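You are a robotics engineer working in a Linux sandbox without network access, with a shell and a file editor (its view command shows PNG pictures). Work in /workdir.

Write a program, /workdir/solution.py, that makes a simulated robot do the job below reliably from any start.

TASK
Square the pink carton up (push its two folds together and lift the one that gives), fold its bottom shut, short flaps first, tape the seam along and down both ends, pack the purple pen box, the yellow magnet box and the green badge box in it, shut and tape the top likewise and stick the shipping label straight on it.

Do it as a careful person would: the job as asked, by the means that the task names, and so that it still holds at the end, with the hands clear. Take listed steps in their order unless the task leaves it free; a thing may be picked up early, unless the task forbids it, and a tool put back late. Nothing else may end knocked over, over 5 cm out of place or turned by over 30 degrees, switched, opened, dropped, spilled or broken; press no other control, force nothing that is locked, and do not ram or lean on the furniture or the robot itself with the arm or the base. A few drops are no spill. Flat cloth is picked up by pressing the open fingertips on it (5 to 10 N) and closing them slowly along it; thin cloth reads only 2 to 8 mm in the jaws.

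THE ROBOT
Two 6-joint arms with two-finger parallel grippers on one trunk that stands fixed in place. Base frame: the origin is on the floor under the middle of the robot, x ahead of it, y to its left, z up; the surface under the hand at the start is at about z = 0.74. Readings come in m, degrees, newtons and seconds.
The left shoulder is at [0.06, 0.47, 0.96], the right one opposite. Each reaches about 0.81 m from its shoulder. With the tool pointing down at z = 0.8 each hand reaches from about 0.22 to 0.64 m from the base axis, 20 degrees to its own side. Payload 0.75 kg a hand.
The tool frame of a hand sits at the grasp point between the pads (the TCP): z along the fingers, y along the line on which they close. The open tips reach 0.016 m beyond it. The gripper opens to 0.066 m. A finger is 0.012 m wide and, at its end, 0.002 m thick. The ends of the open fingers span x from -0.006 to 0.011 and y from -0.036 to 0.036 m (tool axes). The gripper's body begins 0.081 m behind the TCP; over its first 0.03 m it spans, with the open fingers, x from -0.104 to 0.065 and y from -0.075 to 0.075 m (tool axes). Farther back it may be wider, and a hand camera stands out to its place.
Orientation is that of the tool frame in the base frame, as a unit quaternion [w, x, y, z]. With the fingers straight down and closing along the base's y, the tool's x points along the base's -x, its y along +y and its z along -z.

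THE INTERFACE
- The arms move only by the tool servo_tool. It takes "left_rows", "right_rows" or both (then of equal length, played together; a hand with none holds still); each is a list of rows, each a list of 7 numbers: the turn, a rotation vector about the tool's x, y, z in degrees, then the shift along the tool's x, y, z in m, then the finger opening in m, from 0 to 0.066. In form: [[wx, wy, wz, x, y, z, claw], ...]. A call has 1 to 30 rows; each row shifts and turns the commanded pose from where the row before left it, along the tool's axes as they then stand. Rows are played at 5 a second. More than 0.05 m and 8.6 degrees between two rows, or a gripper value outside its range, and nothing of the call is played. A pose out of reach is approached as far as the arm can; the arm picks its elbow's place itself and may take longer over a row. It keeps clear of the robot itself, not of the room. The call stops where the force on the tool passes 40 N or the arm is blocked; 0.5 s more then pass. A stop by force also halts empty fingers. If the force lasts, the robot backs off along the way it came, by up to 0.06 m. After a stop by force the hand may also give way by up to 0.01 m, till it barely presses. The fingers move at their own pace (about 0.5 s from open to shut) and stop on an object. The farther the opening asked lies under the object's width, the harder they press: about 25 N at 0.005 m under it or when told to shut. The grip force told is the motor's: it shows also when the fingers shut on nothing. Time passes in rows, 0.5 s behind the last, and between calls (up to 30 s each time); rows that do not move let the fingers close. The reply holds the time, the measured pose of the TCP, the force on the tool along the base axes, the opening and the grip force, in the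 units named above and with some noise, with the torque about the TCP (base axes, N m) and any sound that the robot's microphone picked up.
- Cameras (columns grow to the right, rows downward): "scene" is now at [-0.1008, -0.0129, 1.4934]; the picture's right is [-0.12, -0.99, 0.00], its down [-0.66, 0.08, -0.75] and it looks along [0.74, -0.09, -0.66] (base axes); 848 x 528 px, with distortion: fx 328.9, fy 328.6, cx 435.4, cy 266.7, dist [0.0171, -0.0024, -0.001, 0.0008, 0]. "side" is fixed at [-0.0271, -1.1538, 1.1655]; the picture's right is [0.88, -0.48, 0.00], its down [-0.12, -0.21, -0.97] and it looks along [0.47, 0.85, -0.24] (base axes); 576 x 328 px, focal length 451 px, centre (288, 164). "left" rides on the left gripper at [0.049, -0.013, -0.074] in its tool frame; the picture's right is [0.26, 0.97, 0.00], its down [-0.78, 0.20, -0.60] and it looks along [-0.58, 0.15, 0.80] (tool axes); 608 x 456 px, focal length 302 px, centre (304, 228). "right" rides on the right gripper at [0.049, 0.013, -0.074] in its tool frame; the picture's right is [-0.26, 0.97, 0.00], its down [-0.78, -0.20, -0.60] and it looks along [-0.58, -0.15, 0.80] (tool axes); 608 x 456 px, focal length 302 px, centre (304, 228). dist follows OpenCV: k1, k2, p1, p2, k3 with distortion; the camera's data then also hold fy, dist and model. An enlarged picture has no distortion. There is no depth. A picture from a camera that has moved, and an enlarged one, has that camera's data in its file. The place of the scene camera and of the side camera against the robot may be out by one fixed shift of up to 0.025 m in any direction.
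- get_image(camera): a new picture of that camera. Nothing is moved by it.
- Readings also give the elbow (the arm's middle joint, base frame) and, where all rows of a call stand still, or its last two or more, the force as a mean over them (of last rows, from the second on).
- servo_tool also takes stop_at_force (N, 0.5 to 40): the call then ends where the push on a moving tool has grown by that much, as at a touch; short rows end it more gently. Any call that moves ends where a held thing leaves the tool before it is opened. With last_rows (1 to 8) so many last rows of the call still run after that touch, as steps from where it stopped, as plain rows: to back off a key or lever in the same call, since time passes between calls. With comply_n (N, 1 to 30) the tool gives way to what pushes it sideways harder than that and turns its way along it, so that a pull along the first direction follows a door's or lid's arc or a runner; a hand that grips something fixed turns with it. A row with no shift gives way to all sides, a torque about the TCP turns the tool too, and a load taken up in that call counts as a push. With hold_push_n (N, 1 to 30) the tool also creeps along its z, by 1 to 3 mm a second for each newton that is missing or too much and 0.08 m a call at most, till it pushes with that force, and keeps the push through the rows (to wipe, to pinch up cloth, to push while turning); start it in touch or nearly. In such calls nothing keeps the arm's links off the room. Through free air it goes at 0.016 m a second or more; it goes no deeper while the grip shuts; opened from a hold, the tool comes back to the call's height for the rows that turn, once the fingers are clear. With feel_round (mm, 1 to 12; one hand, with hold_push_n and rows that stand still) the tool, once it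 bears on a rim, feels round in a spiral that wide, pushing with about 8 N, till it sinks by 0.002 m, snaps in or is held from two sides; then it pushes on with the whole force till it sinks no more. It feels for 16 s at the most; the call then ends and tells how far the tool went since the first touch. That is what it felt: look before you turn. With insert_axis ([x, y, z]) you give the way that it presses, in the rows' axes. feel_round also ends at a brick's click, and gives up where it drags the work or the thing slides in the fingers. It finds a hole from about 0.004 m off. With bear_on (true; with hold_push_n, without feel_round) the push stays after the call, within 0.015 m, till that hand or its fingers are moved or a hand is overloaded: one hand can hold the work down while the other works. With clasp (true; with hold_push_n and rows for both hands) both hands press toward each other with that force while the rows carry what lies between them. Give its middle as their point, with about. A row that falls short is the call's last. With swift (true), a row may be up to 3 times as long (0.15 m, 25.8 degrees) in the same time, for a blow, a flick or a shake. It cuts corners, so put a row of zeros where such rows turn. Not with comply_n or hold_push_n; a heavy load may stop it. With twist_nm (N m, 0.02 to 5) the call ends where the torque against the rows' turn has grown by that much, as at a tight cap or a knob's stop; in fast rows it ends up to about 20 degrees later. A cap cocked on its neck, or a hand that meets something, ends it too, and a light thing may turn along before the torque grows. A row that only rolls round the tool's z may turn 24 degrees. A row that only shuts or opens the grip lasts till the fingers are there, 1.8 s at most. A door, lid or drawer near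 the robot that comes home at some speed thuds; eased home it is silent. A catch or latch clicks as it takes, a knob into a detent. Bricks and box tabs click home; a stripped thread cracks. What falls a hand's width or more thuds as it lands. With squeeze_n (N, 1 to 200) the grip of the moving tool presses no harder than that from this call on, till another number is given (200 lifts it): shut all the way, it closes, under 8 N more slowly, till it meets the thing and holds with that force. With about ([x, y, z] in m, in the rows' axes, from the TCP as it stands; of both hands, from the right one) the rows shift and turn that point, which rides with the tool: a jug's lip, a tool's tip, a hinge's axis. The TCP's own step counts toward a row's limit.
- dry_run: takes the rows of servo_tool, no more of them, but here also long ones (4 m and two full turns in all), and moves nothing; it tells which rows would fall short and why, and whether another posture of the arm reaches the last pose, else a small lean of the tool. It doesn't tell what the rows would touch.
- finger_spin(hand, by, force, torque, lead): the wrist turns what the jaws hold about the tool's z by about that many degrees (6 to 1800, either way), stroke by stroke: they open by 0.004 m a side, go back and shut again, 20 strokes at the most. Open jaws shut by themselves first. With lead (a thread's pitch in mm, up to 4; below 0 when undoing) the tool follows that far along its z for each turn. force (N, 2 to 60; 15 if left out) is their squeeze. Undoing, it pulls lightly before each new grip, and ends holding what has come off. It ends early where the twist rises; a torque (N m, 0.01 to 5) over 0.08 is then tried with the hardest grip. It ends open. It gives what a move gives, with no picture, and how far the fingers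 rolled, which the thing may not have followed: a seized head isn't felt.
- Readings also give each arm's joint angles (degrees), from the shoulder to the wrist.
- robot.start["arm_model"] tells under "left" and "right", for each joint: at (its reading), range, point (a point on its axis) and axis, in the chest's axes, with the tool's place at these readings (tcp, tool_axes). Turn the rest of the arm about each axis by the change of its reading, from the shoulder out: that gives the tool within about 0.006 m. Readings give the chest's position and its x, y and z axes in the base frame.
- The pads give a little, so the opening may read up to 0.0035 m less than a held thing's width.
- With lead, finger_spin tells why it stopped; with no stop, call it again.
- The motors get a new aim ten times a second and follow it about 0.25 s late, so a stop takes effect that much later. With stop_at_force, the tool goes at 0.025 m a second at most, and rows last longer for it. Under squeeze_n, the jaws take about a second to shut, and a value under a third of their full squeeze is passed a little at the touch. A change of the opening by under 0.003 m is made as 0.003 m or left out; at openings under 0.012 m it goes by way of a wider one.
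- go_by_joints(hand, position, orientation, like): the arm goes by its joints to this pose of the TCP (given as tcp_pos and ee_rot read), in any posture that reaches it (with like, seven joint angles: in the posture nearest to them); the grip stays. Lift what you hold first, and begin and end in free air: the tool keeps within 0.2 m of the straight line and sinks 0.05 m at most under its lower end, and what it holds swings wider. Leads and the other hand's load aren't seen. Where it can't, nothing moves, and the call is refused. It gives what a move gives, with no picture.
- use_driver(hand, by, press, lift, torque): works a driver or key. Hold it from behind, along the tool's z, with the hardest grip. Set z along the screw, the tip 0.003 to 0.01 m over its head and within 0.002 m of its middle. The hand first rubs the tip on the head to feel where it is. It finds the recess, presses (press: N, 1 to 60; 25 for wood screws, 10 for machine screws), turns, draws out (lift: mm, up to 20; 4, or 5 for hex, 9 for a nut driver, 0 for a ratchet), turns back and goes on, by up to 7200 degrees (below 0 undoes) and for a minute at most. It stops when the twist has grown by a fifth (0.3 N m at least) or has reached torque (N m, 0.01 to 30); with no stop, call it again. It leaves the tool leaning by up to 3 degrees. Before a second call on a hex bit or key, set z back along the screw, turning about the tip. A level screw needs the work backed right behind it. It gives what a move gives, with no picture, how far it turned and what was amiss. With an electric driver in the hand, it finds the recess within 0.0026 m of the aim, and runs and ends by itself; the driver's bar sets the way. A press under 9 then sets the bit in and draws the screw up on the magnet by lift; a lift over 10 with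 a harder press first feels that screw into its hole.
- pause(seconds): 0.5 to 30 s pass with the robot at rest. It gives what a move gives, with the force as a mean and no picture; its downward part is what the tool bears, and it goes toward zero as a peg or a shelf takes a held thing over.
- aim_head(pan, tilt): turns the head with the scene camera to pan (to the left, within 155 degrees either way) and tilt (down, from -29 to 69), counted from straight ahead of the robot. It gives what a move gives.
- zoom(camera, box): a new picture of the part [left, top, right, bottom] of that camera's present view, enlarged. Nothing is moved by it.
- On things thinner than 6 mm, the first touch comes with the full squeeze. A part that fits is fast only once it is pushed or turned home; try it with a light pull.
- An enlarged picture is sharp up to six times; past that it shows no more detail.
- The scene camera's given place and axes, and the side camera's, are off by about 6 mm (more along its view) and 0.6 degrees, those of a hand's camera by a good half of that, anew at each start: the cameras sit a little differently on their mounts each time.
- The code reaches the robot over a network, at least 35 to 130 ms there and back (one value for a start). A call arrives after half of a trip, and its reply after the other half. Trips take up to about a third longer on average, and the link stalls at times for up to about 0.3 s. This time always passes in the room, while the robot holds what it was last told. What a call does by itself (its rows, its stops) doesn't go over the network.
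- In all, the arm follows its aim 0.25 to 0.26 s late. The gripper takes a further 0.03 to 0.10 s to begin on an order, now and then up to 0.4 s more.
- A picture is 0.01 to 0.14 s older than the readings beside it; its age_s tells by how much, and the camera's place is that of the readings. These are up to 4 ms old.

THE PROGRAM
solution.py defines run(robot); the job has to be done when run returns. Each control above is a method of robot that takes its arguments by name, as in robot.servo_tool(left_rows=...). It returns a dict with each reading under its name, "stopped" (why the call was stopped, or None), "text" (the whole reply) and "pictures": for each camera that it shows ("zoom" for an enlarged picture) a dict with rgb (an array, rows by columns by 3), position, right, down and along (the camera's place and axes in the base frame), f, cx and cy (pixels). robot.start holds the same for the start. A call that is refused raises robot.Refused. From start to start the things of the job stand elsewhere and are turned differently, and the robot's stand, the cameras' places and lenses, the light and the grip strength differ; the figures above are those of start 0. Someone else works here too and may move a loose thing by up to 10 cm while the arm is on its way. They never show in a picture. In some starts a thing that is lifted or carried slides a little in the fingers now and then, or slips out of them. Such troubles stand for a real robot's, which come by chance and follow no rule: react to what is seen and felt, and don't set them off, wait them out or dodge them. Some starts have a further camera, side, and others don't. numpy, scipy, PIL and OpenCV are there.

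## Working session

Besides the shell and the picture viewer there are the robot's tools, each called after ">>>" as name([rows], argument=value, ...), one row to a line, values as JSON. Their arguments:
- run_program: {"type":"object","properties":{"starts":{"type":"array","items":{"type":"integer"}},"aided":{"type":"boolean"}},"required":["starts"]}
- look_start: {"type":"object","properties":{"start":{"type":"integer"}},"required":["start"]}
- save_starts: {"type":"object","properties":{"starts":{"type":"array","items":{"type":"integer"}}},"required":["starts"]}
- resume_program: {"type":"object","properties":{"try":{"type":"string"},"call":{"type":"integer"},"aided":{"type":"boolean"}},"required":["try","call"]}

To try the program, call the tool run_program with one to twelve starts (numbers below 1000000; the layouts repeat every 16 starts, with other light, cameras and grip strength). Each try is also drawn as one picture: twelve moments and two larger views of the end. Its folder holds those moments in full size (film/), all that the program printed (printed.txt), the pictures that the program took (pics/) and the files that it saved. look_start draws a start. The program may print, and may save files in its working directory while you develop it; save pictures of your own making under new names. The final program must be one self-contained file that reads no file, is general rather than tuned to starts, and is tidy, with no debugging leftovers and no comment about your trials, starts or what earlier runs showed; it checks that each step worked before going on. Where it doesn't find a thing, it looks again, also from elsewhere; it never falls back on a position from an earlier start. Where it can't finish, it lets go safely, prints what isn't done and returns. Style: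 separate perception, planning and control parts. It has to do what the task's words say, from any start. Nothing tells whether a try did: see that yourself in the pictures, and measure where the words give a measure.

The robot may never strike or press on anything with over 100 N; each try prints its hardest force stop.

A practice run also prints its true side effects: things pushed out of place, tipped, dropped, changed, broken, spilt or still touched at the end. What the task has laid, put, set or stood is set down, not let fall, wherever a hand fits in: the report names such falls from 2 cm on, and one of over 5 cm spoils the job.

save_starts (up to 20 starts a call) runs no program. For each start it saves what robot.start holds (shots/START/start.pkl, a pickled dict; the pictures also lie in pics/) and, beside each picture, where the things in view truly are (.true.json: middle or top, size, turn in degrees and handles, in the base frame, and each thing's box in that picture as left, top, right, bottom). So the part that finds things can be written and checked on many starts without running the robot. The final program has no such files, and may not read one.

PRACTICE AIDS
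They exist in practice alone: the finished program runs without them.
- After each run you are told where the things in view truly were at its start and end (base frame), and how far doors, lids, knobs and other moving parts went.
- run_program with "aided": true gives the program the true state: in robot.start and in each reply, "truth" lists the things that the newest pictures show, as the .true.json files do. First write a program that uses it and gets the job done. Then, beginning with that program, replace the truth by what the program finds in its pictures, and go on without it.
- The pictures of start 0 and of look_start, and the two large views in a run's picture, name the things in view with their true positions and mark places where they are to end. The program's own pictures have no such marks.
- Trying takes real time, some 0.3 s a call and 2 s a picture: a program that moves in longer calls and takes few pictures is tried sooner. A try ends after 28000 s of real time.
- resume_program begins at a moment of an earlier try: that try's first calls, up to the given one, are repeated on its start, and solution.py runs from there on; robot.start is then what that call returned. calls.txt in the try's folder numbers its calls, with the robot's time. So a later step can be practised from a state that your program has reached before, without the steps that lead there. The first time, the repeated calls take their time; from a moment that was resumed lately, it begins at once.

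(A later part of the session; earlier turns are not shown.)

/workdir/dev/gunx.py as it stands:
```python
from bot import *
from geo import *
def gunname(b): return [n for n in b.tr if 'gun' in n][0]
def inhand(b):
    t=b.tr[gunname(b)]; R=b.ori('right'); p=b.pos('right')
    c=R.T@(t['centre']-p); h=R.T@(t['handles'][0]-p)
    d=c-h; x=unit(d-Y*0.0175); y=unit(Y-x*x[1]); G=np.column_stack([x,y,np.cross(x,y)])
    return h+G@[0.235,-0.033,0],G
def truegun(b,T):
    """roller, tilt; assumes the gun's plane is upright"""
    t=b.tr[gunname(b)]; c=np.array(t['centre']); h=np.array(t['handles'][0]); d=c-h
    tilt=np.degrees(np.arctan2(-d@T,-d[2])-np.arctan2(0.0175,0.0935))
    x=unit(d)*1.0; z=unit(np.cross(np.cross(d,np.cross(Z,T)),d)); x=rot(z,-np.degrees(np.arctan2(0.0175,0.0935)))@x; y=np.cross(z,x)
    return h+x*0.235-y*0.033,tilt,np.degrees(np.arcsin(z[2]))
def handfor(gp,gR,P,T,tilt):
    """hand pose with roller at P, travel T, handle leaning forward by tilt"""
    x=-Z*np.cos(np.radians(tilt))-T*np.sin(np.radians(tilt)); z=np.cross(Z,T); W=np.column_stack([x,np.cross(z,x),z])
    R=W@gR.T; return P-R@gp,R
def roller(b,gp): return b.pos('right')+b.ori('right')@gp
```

```bash
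cd /workdir; ls; ls dev; ls runs | tail -20
```

```text
dev
pics
runs
shots
solution.py
start0
tmp
__pycache__
bot.py
cam.py
cart.py
geo.py
gunx.py
kin.py
last.sh
sheet.py
tail.sh
020_start11
021_start11
022_start11
023_start11
024_start11
025_start11
026_start11
027_start11
028_start11
029_start11
030_start11
031_start11
032_start11
033_start11
034_start11
035_start11
036_start11
037_start11
038_start11
039_start11
```

```bash
cd /workdir; cat solution.py; cat dev/bot.py dev/kin.py
```

```text
import sys; sys.path.insert(0,'/workdir/dev')
from cart import *
from gunx import *
def run(robot):
    b=Bot(robot,'/workdir/runs/038_start11/near.pkl')
    b.image('scene'); gp,gR,c,u=[b.mem[k] for k in ('gp','gR','c','u')]; a=np.cross(Z,u); T=-u
    b.shift('left',-Z*0.008)
    W=c+u*0.136+a*0.014
    def go(P,tilt,tag,**kw):
        b.move(right=handfor(gp,gR,P,T,tilt),hold=2,**kw); b.show(tag,['right']); look(b,tag,c=(0.5,-0.1,0.95),half=0.2,cam='side'); P,tl,ro=truegun(b,T); print('    roller',np.array([u,a,Z])@(P-c),'tilt %.0f roll %.0f'%(tl,ro),[n for n in b.tr if not n.startswith('pink') and 'box' not in n and 'gun' not in n and 'label' not in n])
    go(W-u*0.015+Z*0.025,0,'press',v=0.03)
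    go(W-u*0.015+Z*0.07,0,'up',v=0.03)
    go(W-u*0.015+Z*0.095,0,'corner',v=0.03)
    go(W-u*0.04+Z*0.09,5,'top',v=0.03)
    go(W-u*0.07+Z*0.075,10,'top',v=0.03)
    go(W-u*0.11+Z*0.07,10,'top',v=0.03)
    b.mark('third')
    b.zoom('side',W,0.08)
from kin import *
import time, pickle, os, json
np.set_printoptions(precision=3,suppress=True,linewidth=200)
OPEN,SHUT=0.066,0.0
TABLE=0.74
def angle(Ra,Rb): return np.degrees(np.linalg.norm(Rot.from_matrix(Ra.T@Rb).as_rotvec()))
def slerp(Ra,Rb,t): return Ra@Rot.from_rotvec(Rot.from_matrix(Ra.T@Rb).as_rotvec()*t).as_matrix()
class Bot:
    def __init__(s,robot,state=None):
        s.robot=robot; s.r=robot.start; s.n=0; s.pics={}; s.log=[]; s.seen={t['name']:t for t in robot.start.get('truth',[])}
        s.cmd={h:(s.pos(h),s.ori(h)) for h in SIDE}; s.grip={h:OPEN for h in SIDE}; s.mem={}
        if state:
            d=pickle.load(open(state,'rb')); s.cmd,s.grip,s.n,s.mem,s.r=d['cmd'],d['grip'],d['n'],d['mem'],d['r']
    def mark(s,name):
        pickle.dump(dict(cmd=s.cmd,grip=s.grip,n=s.n,mem=s.mem,r={k:v for k,v in s.r.items() if k!='pictures'}),open(name+'.pkl','wb'))
        print('MARK',name,'call',s.n,'t',s.r.get('t'))
    def call(s,name,**kw):
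        r=getattr(s.robot,name)(**kw); s.n+=1
        if 'left_tcp_pos' in r: s.r=r
        if 'truth' in r: s.tr={t['name']:t for t in r['truth']}; s.seen.update(s.tr)
        return r
    def pos(s,h): return np.array(s.r[h+'_tcp_pos'])
    def ori(s,h): return q2R(s.r[h+'_ee_rot'])
    def force(s,h): return np.array(s.r.get(h+'_mean force',s.r[h+'_force']))
    def gap(s,h): return s.r[h+'_finger_gap']
    def joints(s,h): return np.array(s.r[h+'_joint angles'])[[0,1,3,4,5,6]]
    def show(s,tag='',hands=SIDE):
        for h in hands:
            print(f'{tag:10s}{h[0].upper()} p',s.pos(h),'err',np.round((s.pos(h)-s.cmd[h][0])*1000).astype(int),'F',np.round(s.force(h),1),'gap %.1f'%(s.gap(h)*1000),'q',np.round(s.joints(h)).astype(int),(s.r['stopped'] or '')[:90])
    def jump(s,h,p,R,like=None):
        q=ik(h,p,R,like)
        kw={} if q is None else dict(like=[q[0],q[1],0,q[2],q[3],q[4],q[5]])
        r=s.call('go_by_joints',hand=h,position=[float(v) for v in p],orientation=R2q(R),**kw)
        s.cmd[h]=(np.array(p,float),R)
        if r['stopped']: print('JUMP STOP',r['stopped']); s.cmd[h]=(s.pos(h),s.ori(h))
        return r
    def play(s,tracks,**opts):
        """tracks: hand -> list of (p,R,grip), one per row"""
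        n=len(next(iter(tracks.values())))
        for a in range(0,n,30):
            kw={}
            for h,tr in tracks.items():
                p,R=s.cmd[h]; rows=[]
                for (p1,R1,g) in tr[a:a+30]:
                    rows.append([*map(float,Rot.from_matrix(R.T@R1).as_rotvec(degrees=True)),*map(float,R.T@(p1-p)),float(g)]); p,R=p1,R1
                kw[h+'_rows']=rows; s.cmd[h]=(np.array(p),R); s.grip[h]=g
            r=s.call('servo_tool',**kw,**opts)
            odd=[l for l in r['text'].split('\n') if not l.startswith(('left_','right_','chest','head','t:','left joints','right joints','stops so far','stopped'))]
            if odd: print('   NOTE',odd)
            if r['stopped']:
                if 'as much as was asked' not in r['stopped']: print('   STOP',r['stopped'])
                for h in SIDE: s.cmd[h]=(s.pos(h),s.cmd[h][1] if angle(s.cmd[h][1],s.ori(h))<3 and 'asked' in r['stopped'] else s.ori(h))
                return r
            if 'hold_push_n' in opts:
                for h in tracks:
                    p,R=s.cmd[h]; z=R[:,2]; s.cmd[h]=(p+z*((s.pos(h)-p)@z+opts['hold_push_n']/1700),R)
        return r
    def move(s,left=None,right=None,v=0.12,w=35,hold=0,**opts):
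        """waypoints (p,R[,grip]); None keeps"""
        ways={h:(x if isinstance(x,list) else [x]) for h,x in (('left',left),('right',right)) if x is not None}
        m=max(map(len,ways.values())); cur={h:(*s.cmd[h],s.grip[h]) for h in ways}; tracks={h:[] for h in ways}
        for k in range(m):
            nxt={}
            for h,ws in ways.items():
                x=tuple(ws[min(k,len(ws)-1)])+(None,)
                nxt[h]=tuple(c if a is None else a for a,c in zip(x[:3],cur[h]))
            n=max(max(int(np.ceil(np.linalg.norm(nxt[h][0]-cur[h][0])/(v*0.2)-1e-6)),int(np.ceil(angle(nxt[h][1],cur[h][1])/(w*0.2)-1e-6)),1) for h in ways)
            for h in ways:
                for i in range(1,n+1):
                    tracks[h].append((cur[h][0]+(np.asarray(nxt[h][0])-cur[h][0])*i/n,slerp(cur[h][1],nxt[h][1],i/n),nxt[h][2]))
            cur=nxt
        for h in ways:
            tracks[h]+=[tracks[h][-1]]*hold
            q=s.joints(h)
            for i,(p,R,g) in enumerate(tracks[h]):
                q1=ik(h,p,R,q)
                if margin(q1)<0 or np.abs(q1-q).max()>40: print('   PLAN WARN',h,i,p,q,q1); break
                q=q1
        return s.play(tracks,**opts)
    def shift(s,h,d,**kw): return s.move(**{h:(s.cmd[h][0]+np.asarray(d),None)},**kw)
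    def fingers(s,h,g,**kw): return s.play({h:[(*s.cmd[h],g)]},**kw)
    def touch(s,h,d,f=3,**kw): return s.shift(h,d,v=0.02,stop_at_force=f,**kw)
    def settle(s,h,p,tol=0.002,tries=2):
        for _ in range(tries):
            e=p-s.pos(h)
            if np.linalg.norm(e)<tol: break
            s.shift(h,e)
    def image(s,cam):
        p=s.call('get_image',camera=cam)['pictures'][cam]; s.pics[cam]=p; return p
    def zoom(s,cam,P,half):
        """half: metres round P"""
        if cam not in s.pics: s.image(cam)
        p=s.pics[cam]; d=np.array(P)-p['position']; k=p['f']/(d@p['along'])
        u,v=p['cx']+k*d@p['right'], p['cy']+k*d@p['down']
        H,W=p['rgb'].shape[:2]; hh=min(half*k,H/2-1); w=hh*W/H
        u=np.clip(u,w,W-w); v=np.clip(v,hh,H-hh)
        return s.call('zoom',camera=cam,box=[int(u-w),int(v-hh),int(u+w),int(v+hh)])['pictures']['zoom']
    def carton(s,tag=''):
        o=[]
        for n,t in sorted(s.tr.items()):
            if n=='pink carton': o.insert(0,f"C {t['centre']} yaw {t['yaw']} tilt {t['tilt']}")
            elif n.startswith('pink') and 'now' in t: o.append(''.join(w[0] for w in n.split()[2:])+':%g'%t['now'])
        print(tag,'CARTON',' '.join(o))
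import numpy as np
from scipy.spatial.transform import Rotation as Rot
UP=np.array([0,0,1.])
L1,L2,L3,BEND=0.3059,0.300,0.1997,11.27
def q2R(q): return Rot.from_quat([q[1],q[2],q[3],q[0]]).as_matrix()
def R2q(R):
    q=Rot.from_matrix(R).as_quat(); return [float(q[3]),float(q[0]),float(q[1]),float(q[2])]
def rot(axis,deg):
    a=np.asarray(axis,float); return Rot.from_rotvec(a/np.linalg.norm(a)*np.radians(deg)).as_matrix()
def unit(v):
    v=np.asarray(v,float); return v/np.linalg.norm(v)
def frame(z,y=None,x=None):
    z=unit(z)
    if y is not None:
        y=np.asarray(y,float); y=unit(y-z*(y@z)); return np.column_stack([np.cross(y,z),y,z])
    x=np.asarray(x,float); x=unit(x-z*(x@z)); return np.column_stack([x,np.cross(z,x),z])
SIDE={'left':1,'right':-1}
LIM=np.array([[-175,175],[-104,70],[2,178],[-175,175],[-105,126],[-175,175]],float)
def shoulder(h): return np.array([0.06,0.47*SIDE[h],0.96])
X,Y,Z=np.eye(3)
def fk(h,q):
    s=SIDE[h]
    if len(q)==7: q=[q[0],q[1],q[3],q[4],q[5],q[6]]
    R=rot(Z,-s*q[0])@rot(Y,q[1]); e=shoulder(h)+R@rot(Y,BEND)@Z*L1
    R=R@rot(Y,q[2]); w=e+R@Z*L2
    R=R@rot(Z,-s*q[3])@rot(Y,q[4])@rot(Z,-s*q[5])
    return w+R@Z*L3,R,e,w
def ik(h,p,R,near=None):
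    """all elbow-up solutions"""
    s=SIDE[h]; w=np.asarray(p)-R[:,2]*L3-shoulder(h)
    d=np.linalg.norm(w)
    if d>L1+L2 or d<0.05: return None
    hd=np.degrees(np.arctan2(w[1],w[0])); r=np.hypot(w[0],w[1])
    a=np.degrees(np.arccos((L1*L1+d*d-L2*L2)/(2*L1*d))); b=np.degrees(np.arccos((L2*L2+d*d-L1*L1)/(2*L2*d)))
    el=np.degrees(np.arctan2(r,w[2])); q2=el-a-BEND; q3=el+b-q2
    M=(rot(Z,hd)@rot(Y,q2+q3)).T@R
    q5=np.degrees(np.arccos(np.clip(M[2,2],-1,1))); q4=np.degrees(np.arctan2(M[1,2],M[0,2])); q6=np.degrees(np.arctan2(M[2,1],-M[2,0]))
    wr=lambda x:(x+180)%360-180
    sols=[np.array([-s*hd,q2,q3,wr(-s*q4),q5,wr(-s*q6)]),np.array([-s*hd,q2,q3,wr(-s*(q4+180)),-q5,wr(-s*(q6+180))])]
    if near is None: near=np.array([0,0,90,0,60,0.])
    near=np.asarray(near,float)
    if len(near)==7: near=near[[0,1,3,4,5,6]]
    sols.sort(key=lambda q:np.abs(q-near)[3:].sum())
    return sols[0]
def margin(q):
    return -99 if q is None else float(np.minimum(q-LIM[:,0],LIM[:,1]-q).min())
```

```bash
cd /workdir; cat dev/geo.py dev/cart.py dev/gunx.py dev/cam.py dev/tail.sh dev/sheet.py
```

```text
from kin import *
def boxpts(lo,hi,step=0.012):
    ax=[np.linspace(a,b,max(2,int(np.ceil((b-a)/step))+1)) for a,b in zip(lo,hi)]
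    G=np.stack(np.meshgrid(*ax,indexing='ij'),-1).reshape(-1,3)
    return G[(np.isclose(G,lo)|np.isclose(G,hi)).any(1)]
_cache={}
def handparts(h,gap):
    key=(h,round(gap,3))
    if key in _cache: return _cache[key]
    parts={}
    # z, x lo, x hi, inner y, outer y (from the tip's inner face)
    prof=np.array([[0.016,-0.004,0.009,0,0.002],[0,-0.011,0.014,0.002,0.010],[-0.02,-0.02,0.021,0.004,0.020],[-0.036,-0.028,0.027,0.006,0.026],[-0.052,-0.028,0.027,0.008,0.028],[-0.058,-0.021,0.021,0.008,0.028],[-0.072,-0.021,0.021,0.008,0.028]])
    F=[]
    for z in np.linspace(0.016,-0.072,15):
        a=[np.interp(-z,-prof[:,0],prof[:,k]) for k in range(1,5)]
        for s in (-1,1):
            for x in np.linspace(a[0],a[1],4):
                for y in a[2:]: F.append([x,s*(gap/2+y),z])
    F=np.array(F); parts['tip']=F[F[:,2]>-0.001]; parts['finger']=F[F[:,2]<=-0.001]
    parts['rail']=np.vstack([boxpts([-0.022,-0.076,-0.10],[0.022,0.076,-0.072]),boxpts([-0.038,-0.035,-0.10],[0.034,0.035,-0.085])])
    yc=-0.013*SIDE[h]
    parts['cam']=boxpts([0.04,yc-0.013,-0.088],[0.065,yc+0.013,-0.063])
    D=boxpts([-0.021,-0.022,-0.012],[0.021,0.022,0.012])@rot(Y,30).T+[-0.086,0,-0.111]
    parts['d405']=np.vstack([D,boxpts([-0.075,-0.012,-0.135],[-0.04,0.012,-0.115])])
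    parts['motor']=np.vstack([boxpts([-0.042,-0.02,-0.135],[0.02,0.02,-0.10]),boxpts([-0.035,-0.035,-0.215],[0.035,0.035,-0.135],0.02)])
    _cache[key]=parts; return parts
def armpts(h,p,R,gap,near=None):
    out={k:p+v@R.T for k,v in handparts(h,gap).items()}
    q=ik(h,p,R,near)
    if q is not None:
        _,_,e,w=fk(h,q); d=unit(e-w); a=unit(np.cross(d,Z+1e-3)); c=np.cross(d,a)
        ring=np.array([a*np.cos(t)+c*np.sin(t) for t in np.arange(8)*np.pi/4])
        out['forearm']=np.vstack([w+d*s+ring*(0.038 if s<0.11 else 0.025) for s in np.arange(0,0.3,0.025)])
    return out,q
class Box:
    def __init__(s,c,R,size): s.c=np.array(c,float); s.R=R if np.ndim(R) else rot(Z,R); s.h=np.array(size,float)/2
    def dist(s,P):
        d=np.abs((P-s.c)@s.R)-s.h
        return np.linalg.norm(np.maximum(d,0),axis=1)+np.minimum(d.max(1),0)
    def pts(s,step=0.012): return s.c+boxpts(-s.h,s.h,step)@s.R.T
    def moved(s,p,R): return Box(p+R@s.c,R@s.R,s.h*2)
class Cyl:
    def __init__(s,c,R,r,hh): s.c=np.array(c,float); s.R=R; s.r=r; s.hh=hh
    def dist(s,P):
        L=(P-s.c)@s.R; d=np.stack([np.hypot(L[:,0],L[:,1])-s.r,np.abs(L[:,2])-s.hh],1)
        return np.linalg.norm(np.maximum(d,0),axis=1)+np.minimum(d.max(1),0)
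    def pts(s,step=0.012):
        return s.c+np.array([[s.r*np.cos(t),s.r*np.sin(t),z] for t in np.linspace(0,2*np.pi,max(10,int(6.3*s.r/step)),endpoint=False) for z in np.linspace(-s.hh,s.hh,5)])@s.R.T
    def moved(s,p,R): return Cyl(p+R@s.c,R@s.R,s.r,s.hh)
I3=np.eye(3)
GUN={'roller':Cyl([0,0,0],I3,0.012,0.026),'roll':Cyl([-0.107,0.0615,0],I3,0.054,0.025),'handle':Box([-0.235,0.033,0],I3,[0.12,0.024,0.038]),
     'blade':Box([-0.015,0.019,0],I3,[0.004,0.014,0.05]),'plate':Box([-0.10,0.035,-0.028],I3,[0.19,0.05,0.003])}
GUN_P,GUN_R=np.array([0.642,-0.541,0.769]),rot(Z,10)
def gun_at(p,R): return {k:v.moved(p,R) for k,v in GUN.items()}
def room(tr=None):
    o={'table':Box([0.62,-0.1,0.69],I3,[0.7,1.6,0.1]),'card':Box([0.871,-0.289,0.873],rot(Z,-8)@rot(Y,27),[0.005,0.42,0.3])}
    o.update(gun_at(GUN_P,GUN_R))
    for n,t in (tr or {}).items():
        if n.endswith(' box'): o[n]=Box(t['centre'],t['yaw'],t['size'])
        if n=='shipping label':
            R=rot(Z,t['yaw']); o['feeder']=Box(np.array(t['centre'])+R@[0,0.026,-0.038],R,[0.12,0.118,0.075]); o['label']=Box(t['centre'],R,[0.076,0.114,0.002])
    return o
def clear(parts,obs,lim=0.015,skip=()):
    out=[]
    for a,P in parts.items():
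        for n,o in obs.items():
            if (a,n) in skip: continue
            d=o.dist(P).min()
            if d<lim: out.append((round(d*1000),a,n))
    return sorted(out)
def between(A,B):
    from scipy.spatial import cKDTree
    best=(9,)
    for b,Q in B.items():
        t=cKDTree(Q)
        for a,P in A.items(): best=min(best,(t.query(P)[0].min(),a,b))
    return (round(best[0]*1000),)+best[1:]
def draw(groups,out='/workdir/tmp/s.png',scale=700,c=(0.42,-0.15,0.9)):
    from PIL import Image,ImageDraw
    W=520; im=Image.new('RGB',(3*W,W*len(groups)),'white'); d=ImageDraw.Draw(im)
    for r,g in enumerate(groups):
        for k,(u,v) in enumerate([(-Y,-X),(-Y,-Z),(X,-Z)]):
            for P,col in g:
                for x,y in zip((P-c)@u*scale,(P-c)@v*scale):
                    if abs(x)<W/2 and abs(y)<W/2: d.rectangle([k*W+W/2+x,r*W+W/2+y,k*W+W/2+x+1,r*W+W/2+y+1],fill=col)
    im.save(out)
def truth(i):
    import json; d={}
    for c in ['scene','left','right','side']:
        for t in json.load(open(f'/workdir/shots/{i}/pics/000_{c}.true.json'))['things']: d[t['name']]=t
    if 'pink carton' not in d:
        t=d['pink carton inside']; d['pink carton']=dict(centre=list(np.array(t['top'])+rot(Z,t['yaw'])@Y*0.0445),yaw=t['yaw'])
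    return d
def lean(d,deg): return np.asarray(d)*np.sin(np.radians(deg))-Z*np.cos(np.radians(deg))
def gunpose(t):
    R=rot(Z,t['yaw']); return np.array(t['centre'])+R@[0.1415,-0.0505,0],R
from bot import *
from geo import *
def model(th):
    t=np.radians(th); d=np.array([np.cos(t),np.sin(t),0]); n=np.array([-np.sin(t),np.cos(t),0])
    W={'front':-0.085*d-0.002*Y,'back':0.085*d+0.002*Y,'left':-0.12*X+0.002*n,'right':0.12*X-0.002*n}
    m={}
    for k,p in W.items():
        m['pink carton' if k=='front' else f'pink carton {k} wall']=('centre',p)
        e=0.0515 if k in('front','back') else 0.0465
        m[f'pink carton {k} top flap']=('pivot',p-Z*e); m[f'pink carton {k} bottom flap']=('pivot',p+Z*e)
    return m
def pose(tr):
    """centre, axes (u, front->back, toward the BOTTOM flaps), theta"""
    th=[t['now'] if 'back' not in n else 180-t['now'] for n,t in tr.items() if n.startswith('pink') and n.endswith('wall')]
    th=th[0] if th else 90
    m=model(th); A=np.array([v[1] for n,v in m.items() if n in tr]); B=np.array([tr[n][v[0]] for n,v in m.items() if n in tr])
    R=Rot.align_vectors(B-B.mean(0),A-A.mean(0))[0].as_matrix(); c=B.mean(0)-R@A.mean(0)
    return c,R,th
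def look(b,tag='',c=(0.44,-0.1,0.87),half=0.24,cam='scene'):
    b.zoom(cam,np.array(c),half)
    try:
        c,R,th=pose(b.tr)
        print(tag,'C',c,'hd %.0f'%np.degrees(np.arctan2(R[1,0],R[0,0])),'e',R[:,2],'th %.1f'%th,' '.join(''.join(w[0] for w in n.split()[2:4])+':%.0f'%t['now'] for n,t in sorted(b.tr.items()) if n.endswith('flap') and abs(t['now'])>2))
        return c,R,th
    except Exception as e: print(tag,'no pose',e)
from bot import *
from geo import *
def gunname(b): return [n for n in b.tr if 'gun' in n][0]
def inhand(b):
    t=b.tr[gunname(b)]; R=b.ori('right'); p=b.pos('right')
    c=R.T@(t['centre']-p); h=R.T@(t['handles'][0]-p)
    d=c-h; x=unit(d-Y*0.0175); y=unit(Y-x*x[1]); G=np.column_stack([x,y,np.cross(x,y)])
    return h+G@[0.235,-0.033,0],G
def truegun(b,T):
    """roller, tilt; assumes the gun's plane is upright"""
    t=b.tr[gunname(b)]; c=np.array(t['centre']); h=np.array(t['handles'][0]); d=c-h
    tilt=np.degrees(np.arctan2(-d@T,-d[2])-np.arctan2(0.0175,0.0935))
    x=unit(d)*1.0; z=unit(np.cross(np.cross(d,np.cross(Z,T)),d)); x=rot(z,-np.degrees(np.arctan2(0.0175,0.0935)))@x; y=np.cross(z,x)
    return h+x*0.235-y*0.033,tilt,np.degrees(np.arcsin(z[2]))
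def handfor(gp,gR,P,T,tilt):
    """hand pose with roller at P, travel T, handle leaning forward by tilt"""
    x=-Z*np.cos(np.radians(tilt))-T*np.sin(np.radians(tilt)); z=np.cross(Z,T); W=np.column_stack([x,np.cross(z,x),z])
    R=W@gR.T; return P-R@gp,R
def roller(b,gp): return b.pos('right')+b.ori('right')@gp
import json, numpy as np, cv2
from PIL import Image
def load(path):
    p=json.load(open(path[:-4]+'.json'))
    for k in ('position','right','down','along'): p[k]=np.array(p[k])
    p['rgb']=np.array(Image.open(path).convert('RGB')); return p
def ray(p,u,v):
    x,y=(u-p['cx'])/p['f'],(v-p['cy'])/p.get('fy',p['f'])
    if 'dist' in p:
        x,y=cv2.undistortPoints(np.array([[[x,y]]],float),np.eye(3),np.array(p['dist'],float))[0,0]
    return p['right']*x+p['down']*y+p['along']
def onz(p,u,v,z):
    d=ray(p,u,v); return p['position']+d*(z-p['position'][2])/d[2]
def proj(p,P):
    d=np.atleast_2d(P)-p['position']; c=np.stack([d@p['right'],d@p['down'],d@p['along']],1)
    K=np.array([[p['f'],0,p['cx']],[0,p.get('fy',p['f']),p['cy']],[0,0,1]])
    return cv2.projectPoints(c,np.zeros(3),np.zeros(3),K,np.array(p.get('dist',[0]*5),float))[0][:,0]
def ortho(p,z,x0,x1,y0,y1,res=0.0005):
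    xs=np.arange(x1,x0,-res); ys=np.arange(y1,y0,-res)
    XX,YY=np.meshgrid(xs,ys,indexing='ij'); P=np.stack([XX,YY,np.full_like(XX,z)],-1).reshape(-1,3)
    uv=proj(p,P).reshape(len(xs),len(ys),2).astype(np.float32)
    im=cv2.remap(p['rgb'],uv[...,0],uv[...,1],cv2.INTER_LINEAR)
    return im
def grid(im,x0,x1,y0,y1,res,step=0.02):
    im=im.copy()
    for x in np.arange(np.ceil(x0/step)*step,x1,step):
        r=int((x1-x)/res); o=im.copy(); cv2.line(o,(0,r),(im.shape[1],r),(0,0,255),1); im=cv2.addWeighted(im,.7,o,.3,0); cv2.putText(im,'%.2f'%x,(0,r),0,0.35,(255,0,0))
    for y in np.arange(np.ceil(y0/step)*step,y1,step):
        c=int((y1-y)/res); o=im.copy(); cv2.line(o,(c,0),(c,im.shape[0]),(0,0,255),1); im=cv2.addWeighted(im,.7,o,.3,0); cv2.putText(im,'%.2f'%y,(c-15,10),0,0.35,(255,0,0))
    return im
#!/bin/bash
# usage: tail.sh N COLS W [glob]
cd /workdir; d=$(ls -d runs/* | tail -1)
python3 dev/sheet.py ${2:-3} ${3:-510} $(ls $d/pics/${4:-*zoom.png} | tail -$1)
import sys
from PIL import Image, ImageDraw
import os
def sheet(paths,out,cols=2,w=760):
    ims=[Image.open(p).convert('RGB') for p in paths]
    ims=[i.resize((w,int(i.height*w/i.width)),Image.LANCZOS) for i in ims]
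    h=max(i.height for i in ims); rows=(len(ims)+cols-1)//cols
    S=Image.new('RGB',(cols*w,rows*h))
    for k,i in enumerate(ims):
        d=ImageDraw.Draw(i); d.rectangle([0,0,110,12],fill=(0,0,0)); d.text((2,0),os.path.basename(paths[k])[:-4],fill=(255,255,0))
        S.paste(i,((k%cols)*w,(k//cols)*h))
    S.save(out)
if __name__=='__main__':
    sheet(sys.argv[3:],'/workdir/tmp/s.png',int(sys.argv[1]),int(sys.argv[2]))
```

View /workdir/start0/pics/000_scene.png

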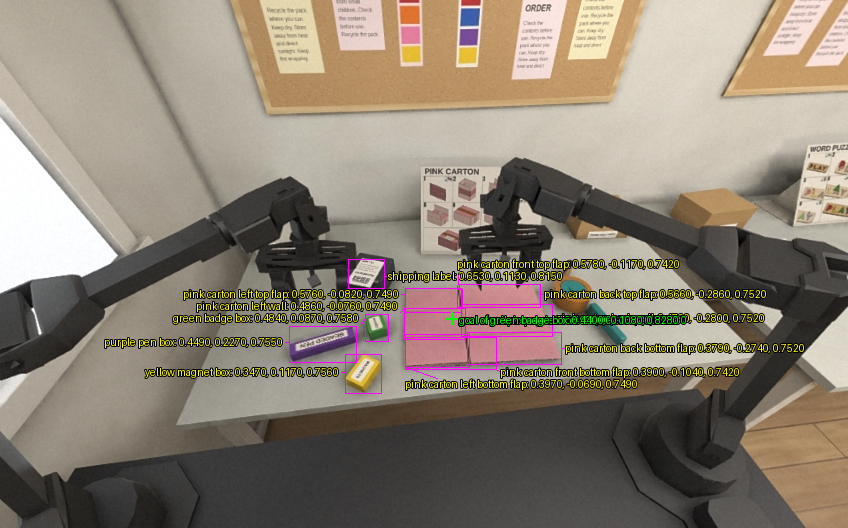

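```bash
cd /workdir; ls pics tmp | head -80; cat shots/11/pics/000_scene.true.json | head -c 5000; ls runs/039_start11 runs/039_start11/pics runs/039_start11/film; cat runs/039_start11/printed.txt
```

```text
pics:

tmp:
s.png
sheet0.png
sheet1.png
t1.py
t2.py
t3.py
t4.py
t5.py
t6.py
t7.py
t8.py
{"time_s": 0.0, "things": [{"name": "pink carton", "centre": [0.461, -0.084, 0.742], "size": [0.24, 0.101, 0.004], "yaw": -97.0, "tilt": 0, "foot_top_z": [0.74, 0.743]}, {"name": "purple pen box", "centre": [0.489, 0.245, 0.755], "size": [0.165, 0.036, 0.03], "yaw": -160.0, "tilt": 0, "foot_top_z": [0.74, 0.77], "box": [290, 263, 325, 329]}, {"name": "pink carton inside", "top": [0.417, -0.079, 0.828], "size": [0.228, 0.158], "yaw": -97.0}, {"name": "yellow magnet box", "centre": [0.353, 0.112, 0.756], "size": [0.075, 0.05, 0.032], "yaw": 101.0, "tilt": 0, "foot_top_z": [0.74, 0.772], "box": [343, 324, 385, 361]}, {"name": "green badge box", "centre": [0.497, 0.152, 0.758], "size": [0.055, 0.05, 0.036], "yaw": 174.0, "tilt": 0, "foot_top_z": [0.74, 0.776], "box": [334, 273, 362, 303]}, {"name": "shipping label", "centre": [0.648, 0.115, 0.815], "size": [0.076, 0.114, 0.0], "yaw": -118.0, "tilt": 0, "foot_top_z": [0.814, 0.816], "box": [344, 206, 388, 240]}, {"name": "pink carton front bottom flap", "centre": [0.368, -0.073, 0.742], "handles": [[0.338, -0.03, 0.742]], "moves": "turns", "axis": [0.13, 0.99, 0.0], "pivot": [0.411, -0.078, 0.742], "now": 0.0, "shut_open": [90.0, 0.0], "box": [396, 317, 510, 354]}, {"name": "pink carton left bottom flap", "centre": [0.376, -0.038, 0.749], "handles": [[0.338, -0.061, 0.75]], "moves": "turns", "axis": [-0.13, -0.99, 0.03], "pivot": [0.419, -0.044, 0.749], "now": 0.0, "shut_open": [90.0, 0.0], "box": [396, 312, 476, 348]}, {"name": "pink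 carton back bottom flap", "centre": [0.347, -0.241, 0.752], "handles": [[0.307, -0.275, 0.752]], "moves": "turns", "axis": [-0.13, -0.99, 0.0], "pivot": [0.39, -0.247, 0.752], "now": 0.0, "shut_open": [90.0, 0.0], "box": [478, 314, 597, 355]}, {"name": "pink carton left wall", "centre": [0.466, -0.05, 0.749], "moves": "turns", "axis": [-0.99, 0.13, 0.0], "pivot": [0.455, -0.134, 0.75], "now": 2.0, "shut_open": [90.0, 0.0], "box": [398, 279, 476, 313]}, {"name": "pink carton back wall", "centre": [0.44, -0.253, 0.752], "moves": "turns", "axis": [-0.99, 0.13, 0.0], "pivot": [0.425, -0.372, 0.75], "now": 178.0, "shut_open": [90.0, 0.0], "box": [475, 278, 590, 319]}, {"name": "pink carton left top flap", "centre": [0.555, -0.061, 0.749], "handles": [[0.589, -0.065, 0.749]], "moves": "turns", "axis": [0.13, 0.99, -0.03], "pivot": [0.512, -0.055, 0.749], "now": 0.0, "shut_open": [90.0, 0.0], "box": [403, 252, 474, 280]}, {"name": "pink carton front top flap", "centre": [0.554, -0.096, 0.742], "handles": [[0.589, -0.101, 0.742]], "moves": "turns", "axis": [-0.13, -0.99, 0.0], "pivot": [0.511, -0.091, 0.742], "now": 0.0, "shut_open": [90.0, 0.0], "box": [474, 254, 476, 279]}, {"name": "pink carton back top flap", "centre": [0.533, -0.265, 0.752], "handles": [[0.567, -0.269, 0.752]], "moves": "turns", "axis": [0.13, 0.99, 0.0], "pivot": [0.49, -0.259, 0.752], "now": 0.0, "shut_open": [90.0, 0.0], "box": [476, 251, 579, 281]}]}runs/039_start11:
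calls.txt
film
film.png
pics
printed.txt
solution.py
third.pkl

runs/039_start11/film:
00_248s.png
01_248s.png
02_262s.png
03_262s.png
04_262s.png
05_262s.png
06_262s.png
07_276s.png
08_276s.png
09_276s.png
10_276s.png
11_276s.png

runs/039_start11/pics:
178_zoom.json
178_zoom.png
179_scene.json
179_scene.png
182_side.json
182_side.png
183_zoom.json
183_zoom.png
185_zoom.json
185_zoom.png
187_zoom.json
187_zoom.png
189_zoom.json
189_zoom.png
191_zoom.json
191_zoom.png
194_zoom.json
194_zoom.png
195_zoom.json
195_zoom.png
press     R p [ 0.601 -0.103  1.084] err [ 16 -12 -26] F [ 5.2  0.6 -3.7] gap 21.3 q [ 19  46  39  68  70 100] 
press C [ 0.429 -0.105  0.876] hd -3 e [-0.001  0.     1.   ] th 87.7 bb:86 fb:87 lb:90 rb:90
    roller [ 0.136 -0.007 -0.003] tilt -0 roll 3 []
up        R p [ 0.598 -0.101  1.137] err [ 13 -10 -18] F [-3.7 -1.8 -5.3] gap 21.7 q [ 19  51  19  64  76 114] 
up C [ 0.429 -0.105  0.876] hd -3 e [-0.001  0.     1.   ] th 87.7 bb:86 fb:87 lb:90 rb:90
    roller [ 0.135 -0.003  0.049] tilt 0 roll 2 []
   PLAN WARN right 1 [ 0.585 -0.091  1.165] [ 20.13   49.226  19.872  65.062  75.06  114.496] None
   NOTE ['right hand out of reach, approached as far as the arm can: row 2 (row 2: the arm is stretched; short by 0.007 m and 0.0 degrees)']
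corner    R p [ 0.597 -0.1    1.143] err [ 11  -8 -37] F [-1.  -0.5 -3.3] gap 21.7 q [ 19  53  14  64  77 117] 
corner C [ 0.429 -0.105  0.876] hd -3 e [-0.001  0.     1.   ] th 87.7 bb:86 fb:88 lb:90 rb:90
    roller [ 0.133 -0.     0.055] tilt 0 roll 2 []
   PLAN WARN right 0 [ 0.58  -0.091  1.18 ] [ 19.1  53.3  14.4  63.7  76.9 117.3] None
top       R p [ 0.562 -0.103  1.126] err [ 20 -14 -52] F [10.3  2.  -2.6] gap 21.7 q [20 33 54 68 66 94] 
top C [ 0.419 -0.094  0.876] hd 2 e [0.    0.002 1.   ] th 87.7 bb:87 fb:88 lb:90 rb:90
    roller [0.127 0.011 0.035] tilt 8 roll -3 []
   NOTE ['heard: rip']
top       R p [ 0.512 -0.098  1.116] err [ 19 -11 -47] F [ 8.2  1.9 -2.7] gap 22.0 q [23 22 75 72 58 81] 
top C [ 0.398 -0.091  0.876] hd 4 e [0.    0.002 1.   ] th 87.7 bb:88 fb:88 lb:90 rb:90
    roller [0.104 0.023 0.029] tilt 16 roll -5 []
top       R p [ 0.469 -0.093  1.115] err [ 15  -8 -43] F [ 7.1  1.6 -3.4] gap 22.0 q [26 15 86 74 55 77] 
top C [ 0.356 -0.089  0.876] hd 6 e [-0.  0.  1.] th 87.7 bb:88 fb:88 lb:90 rb:90
    roller [0.062 0.029 0.027] tilt 16 roll -5 []
MARK third call 155 t 276.0
```

```bash
cd /workdir; ls runs/002*/pics runs/003*/pics runs/004*/pics | head -60; python3 dev/sheet.py 3 576 runs/039_start11/pics/*zoom.png
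```

```text
runs/002_start0/pics:
000_left.json
000_left.png
000_right.json
000_right.png
000_scene.json
000_scene.png
000_side.json
000_side.png
004_scene.json
004_scene.png
005_zoom.json
005_zoom.png
006_zoom.json
006_zoom.png
007_zoom.json
007_zoom.png
008_zoom.json
008_zoom.png
009_zoom.json
009_zoom.png
010_zoom.json
010_zoom.png
012_right.json
012_right.png

runs/003_start0/pics:
000_left.json
000_left.png
000_right.json
000_right.png
000_scene.json
000_scene.png
000_side.json
000_side.png
003_scene.json
003_scene.png
004_zoom.json
004_zoom.png
005_zoom.json
005_zoom.png
006_zoom.json
006_zoom.png
027_right.json
027_right.png
028_zoom.json
028_zoom.png
031_right.json
031_right.png
032_zoom.json
032_zoom.png
034_right.json
034_right.png
035_zoom.json
035_zoom.png

runs/004_start0/pics:
000_left.json
000_left.png
000_right.json
```

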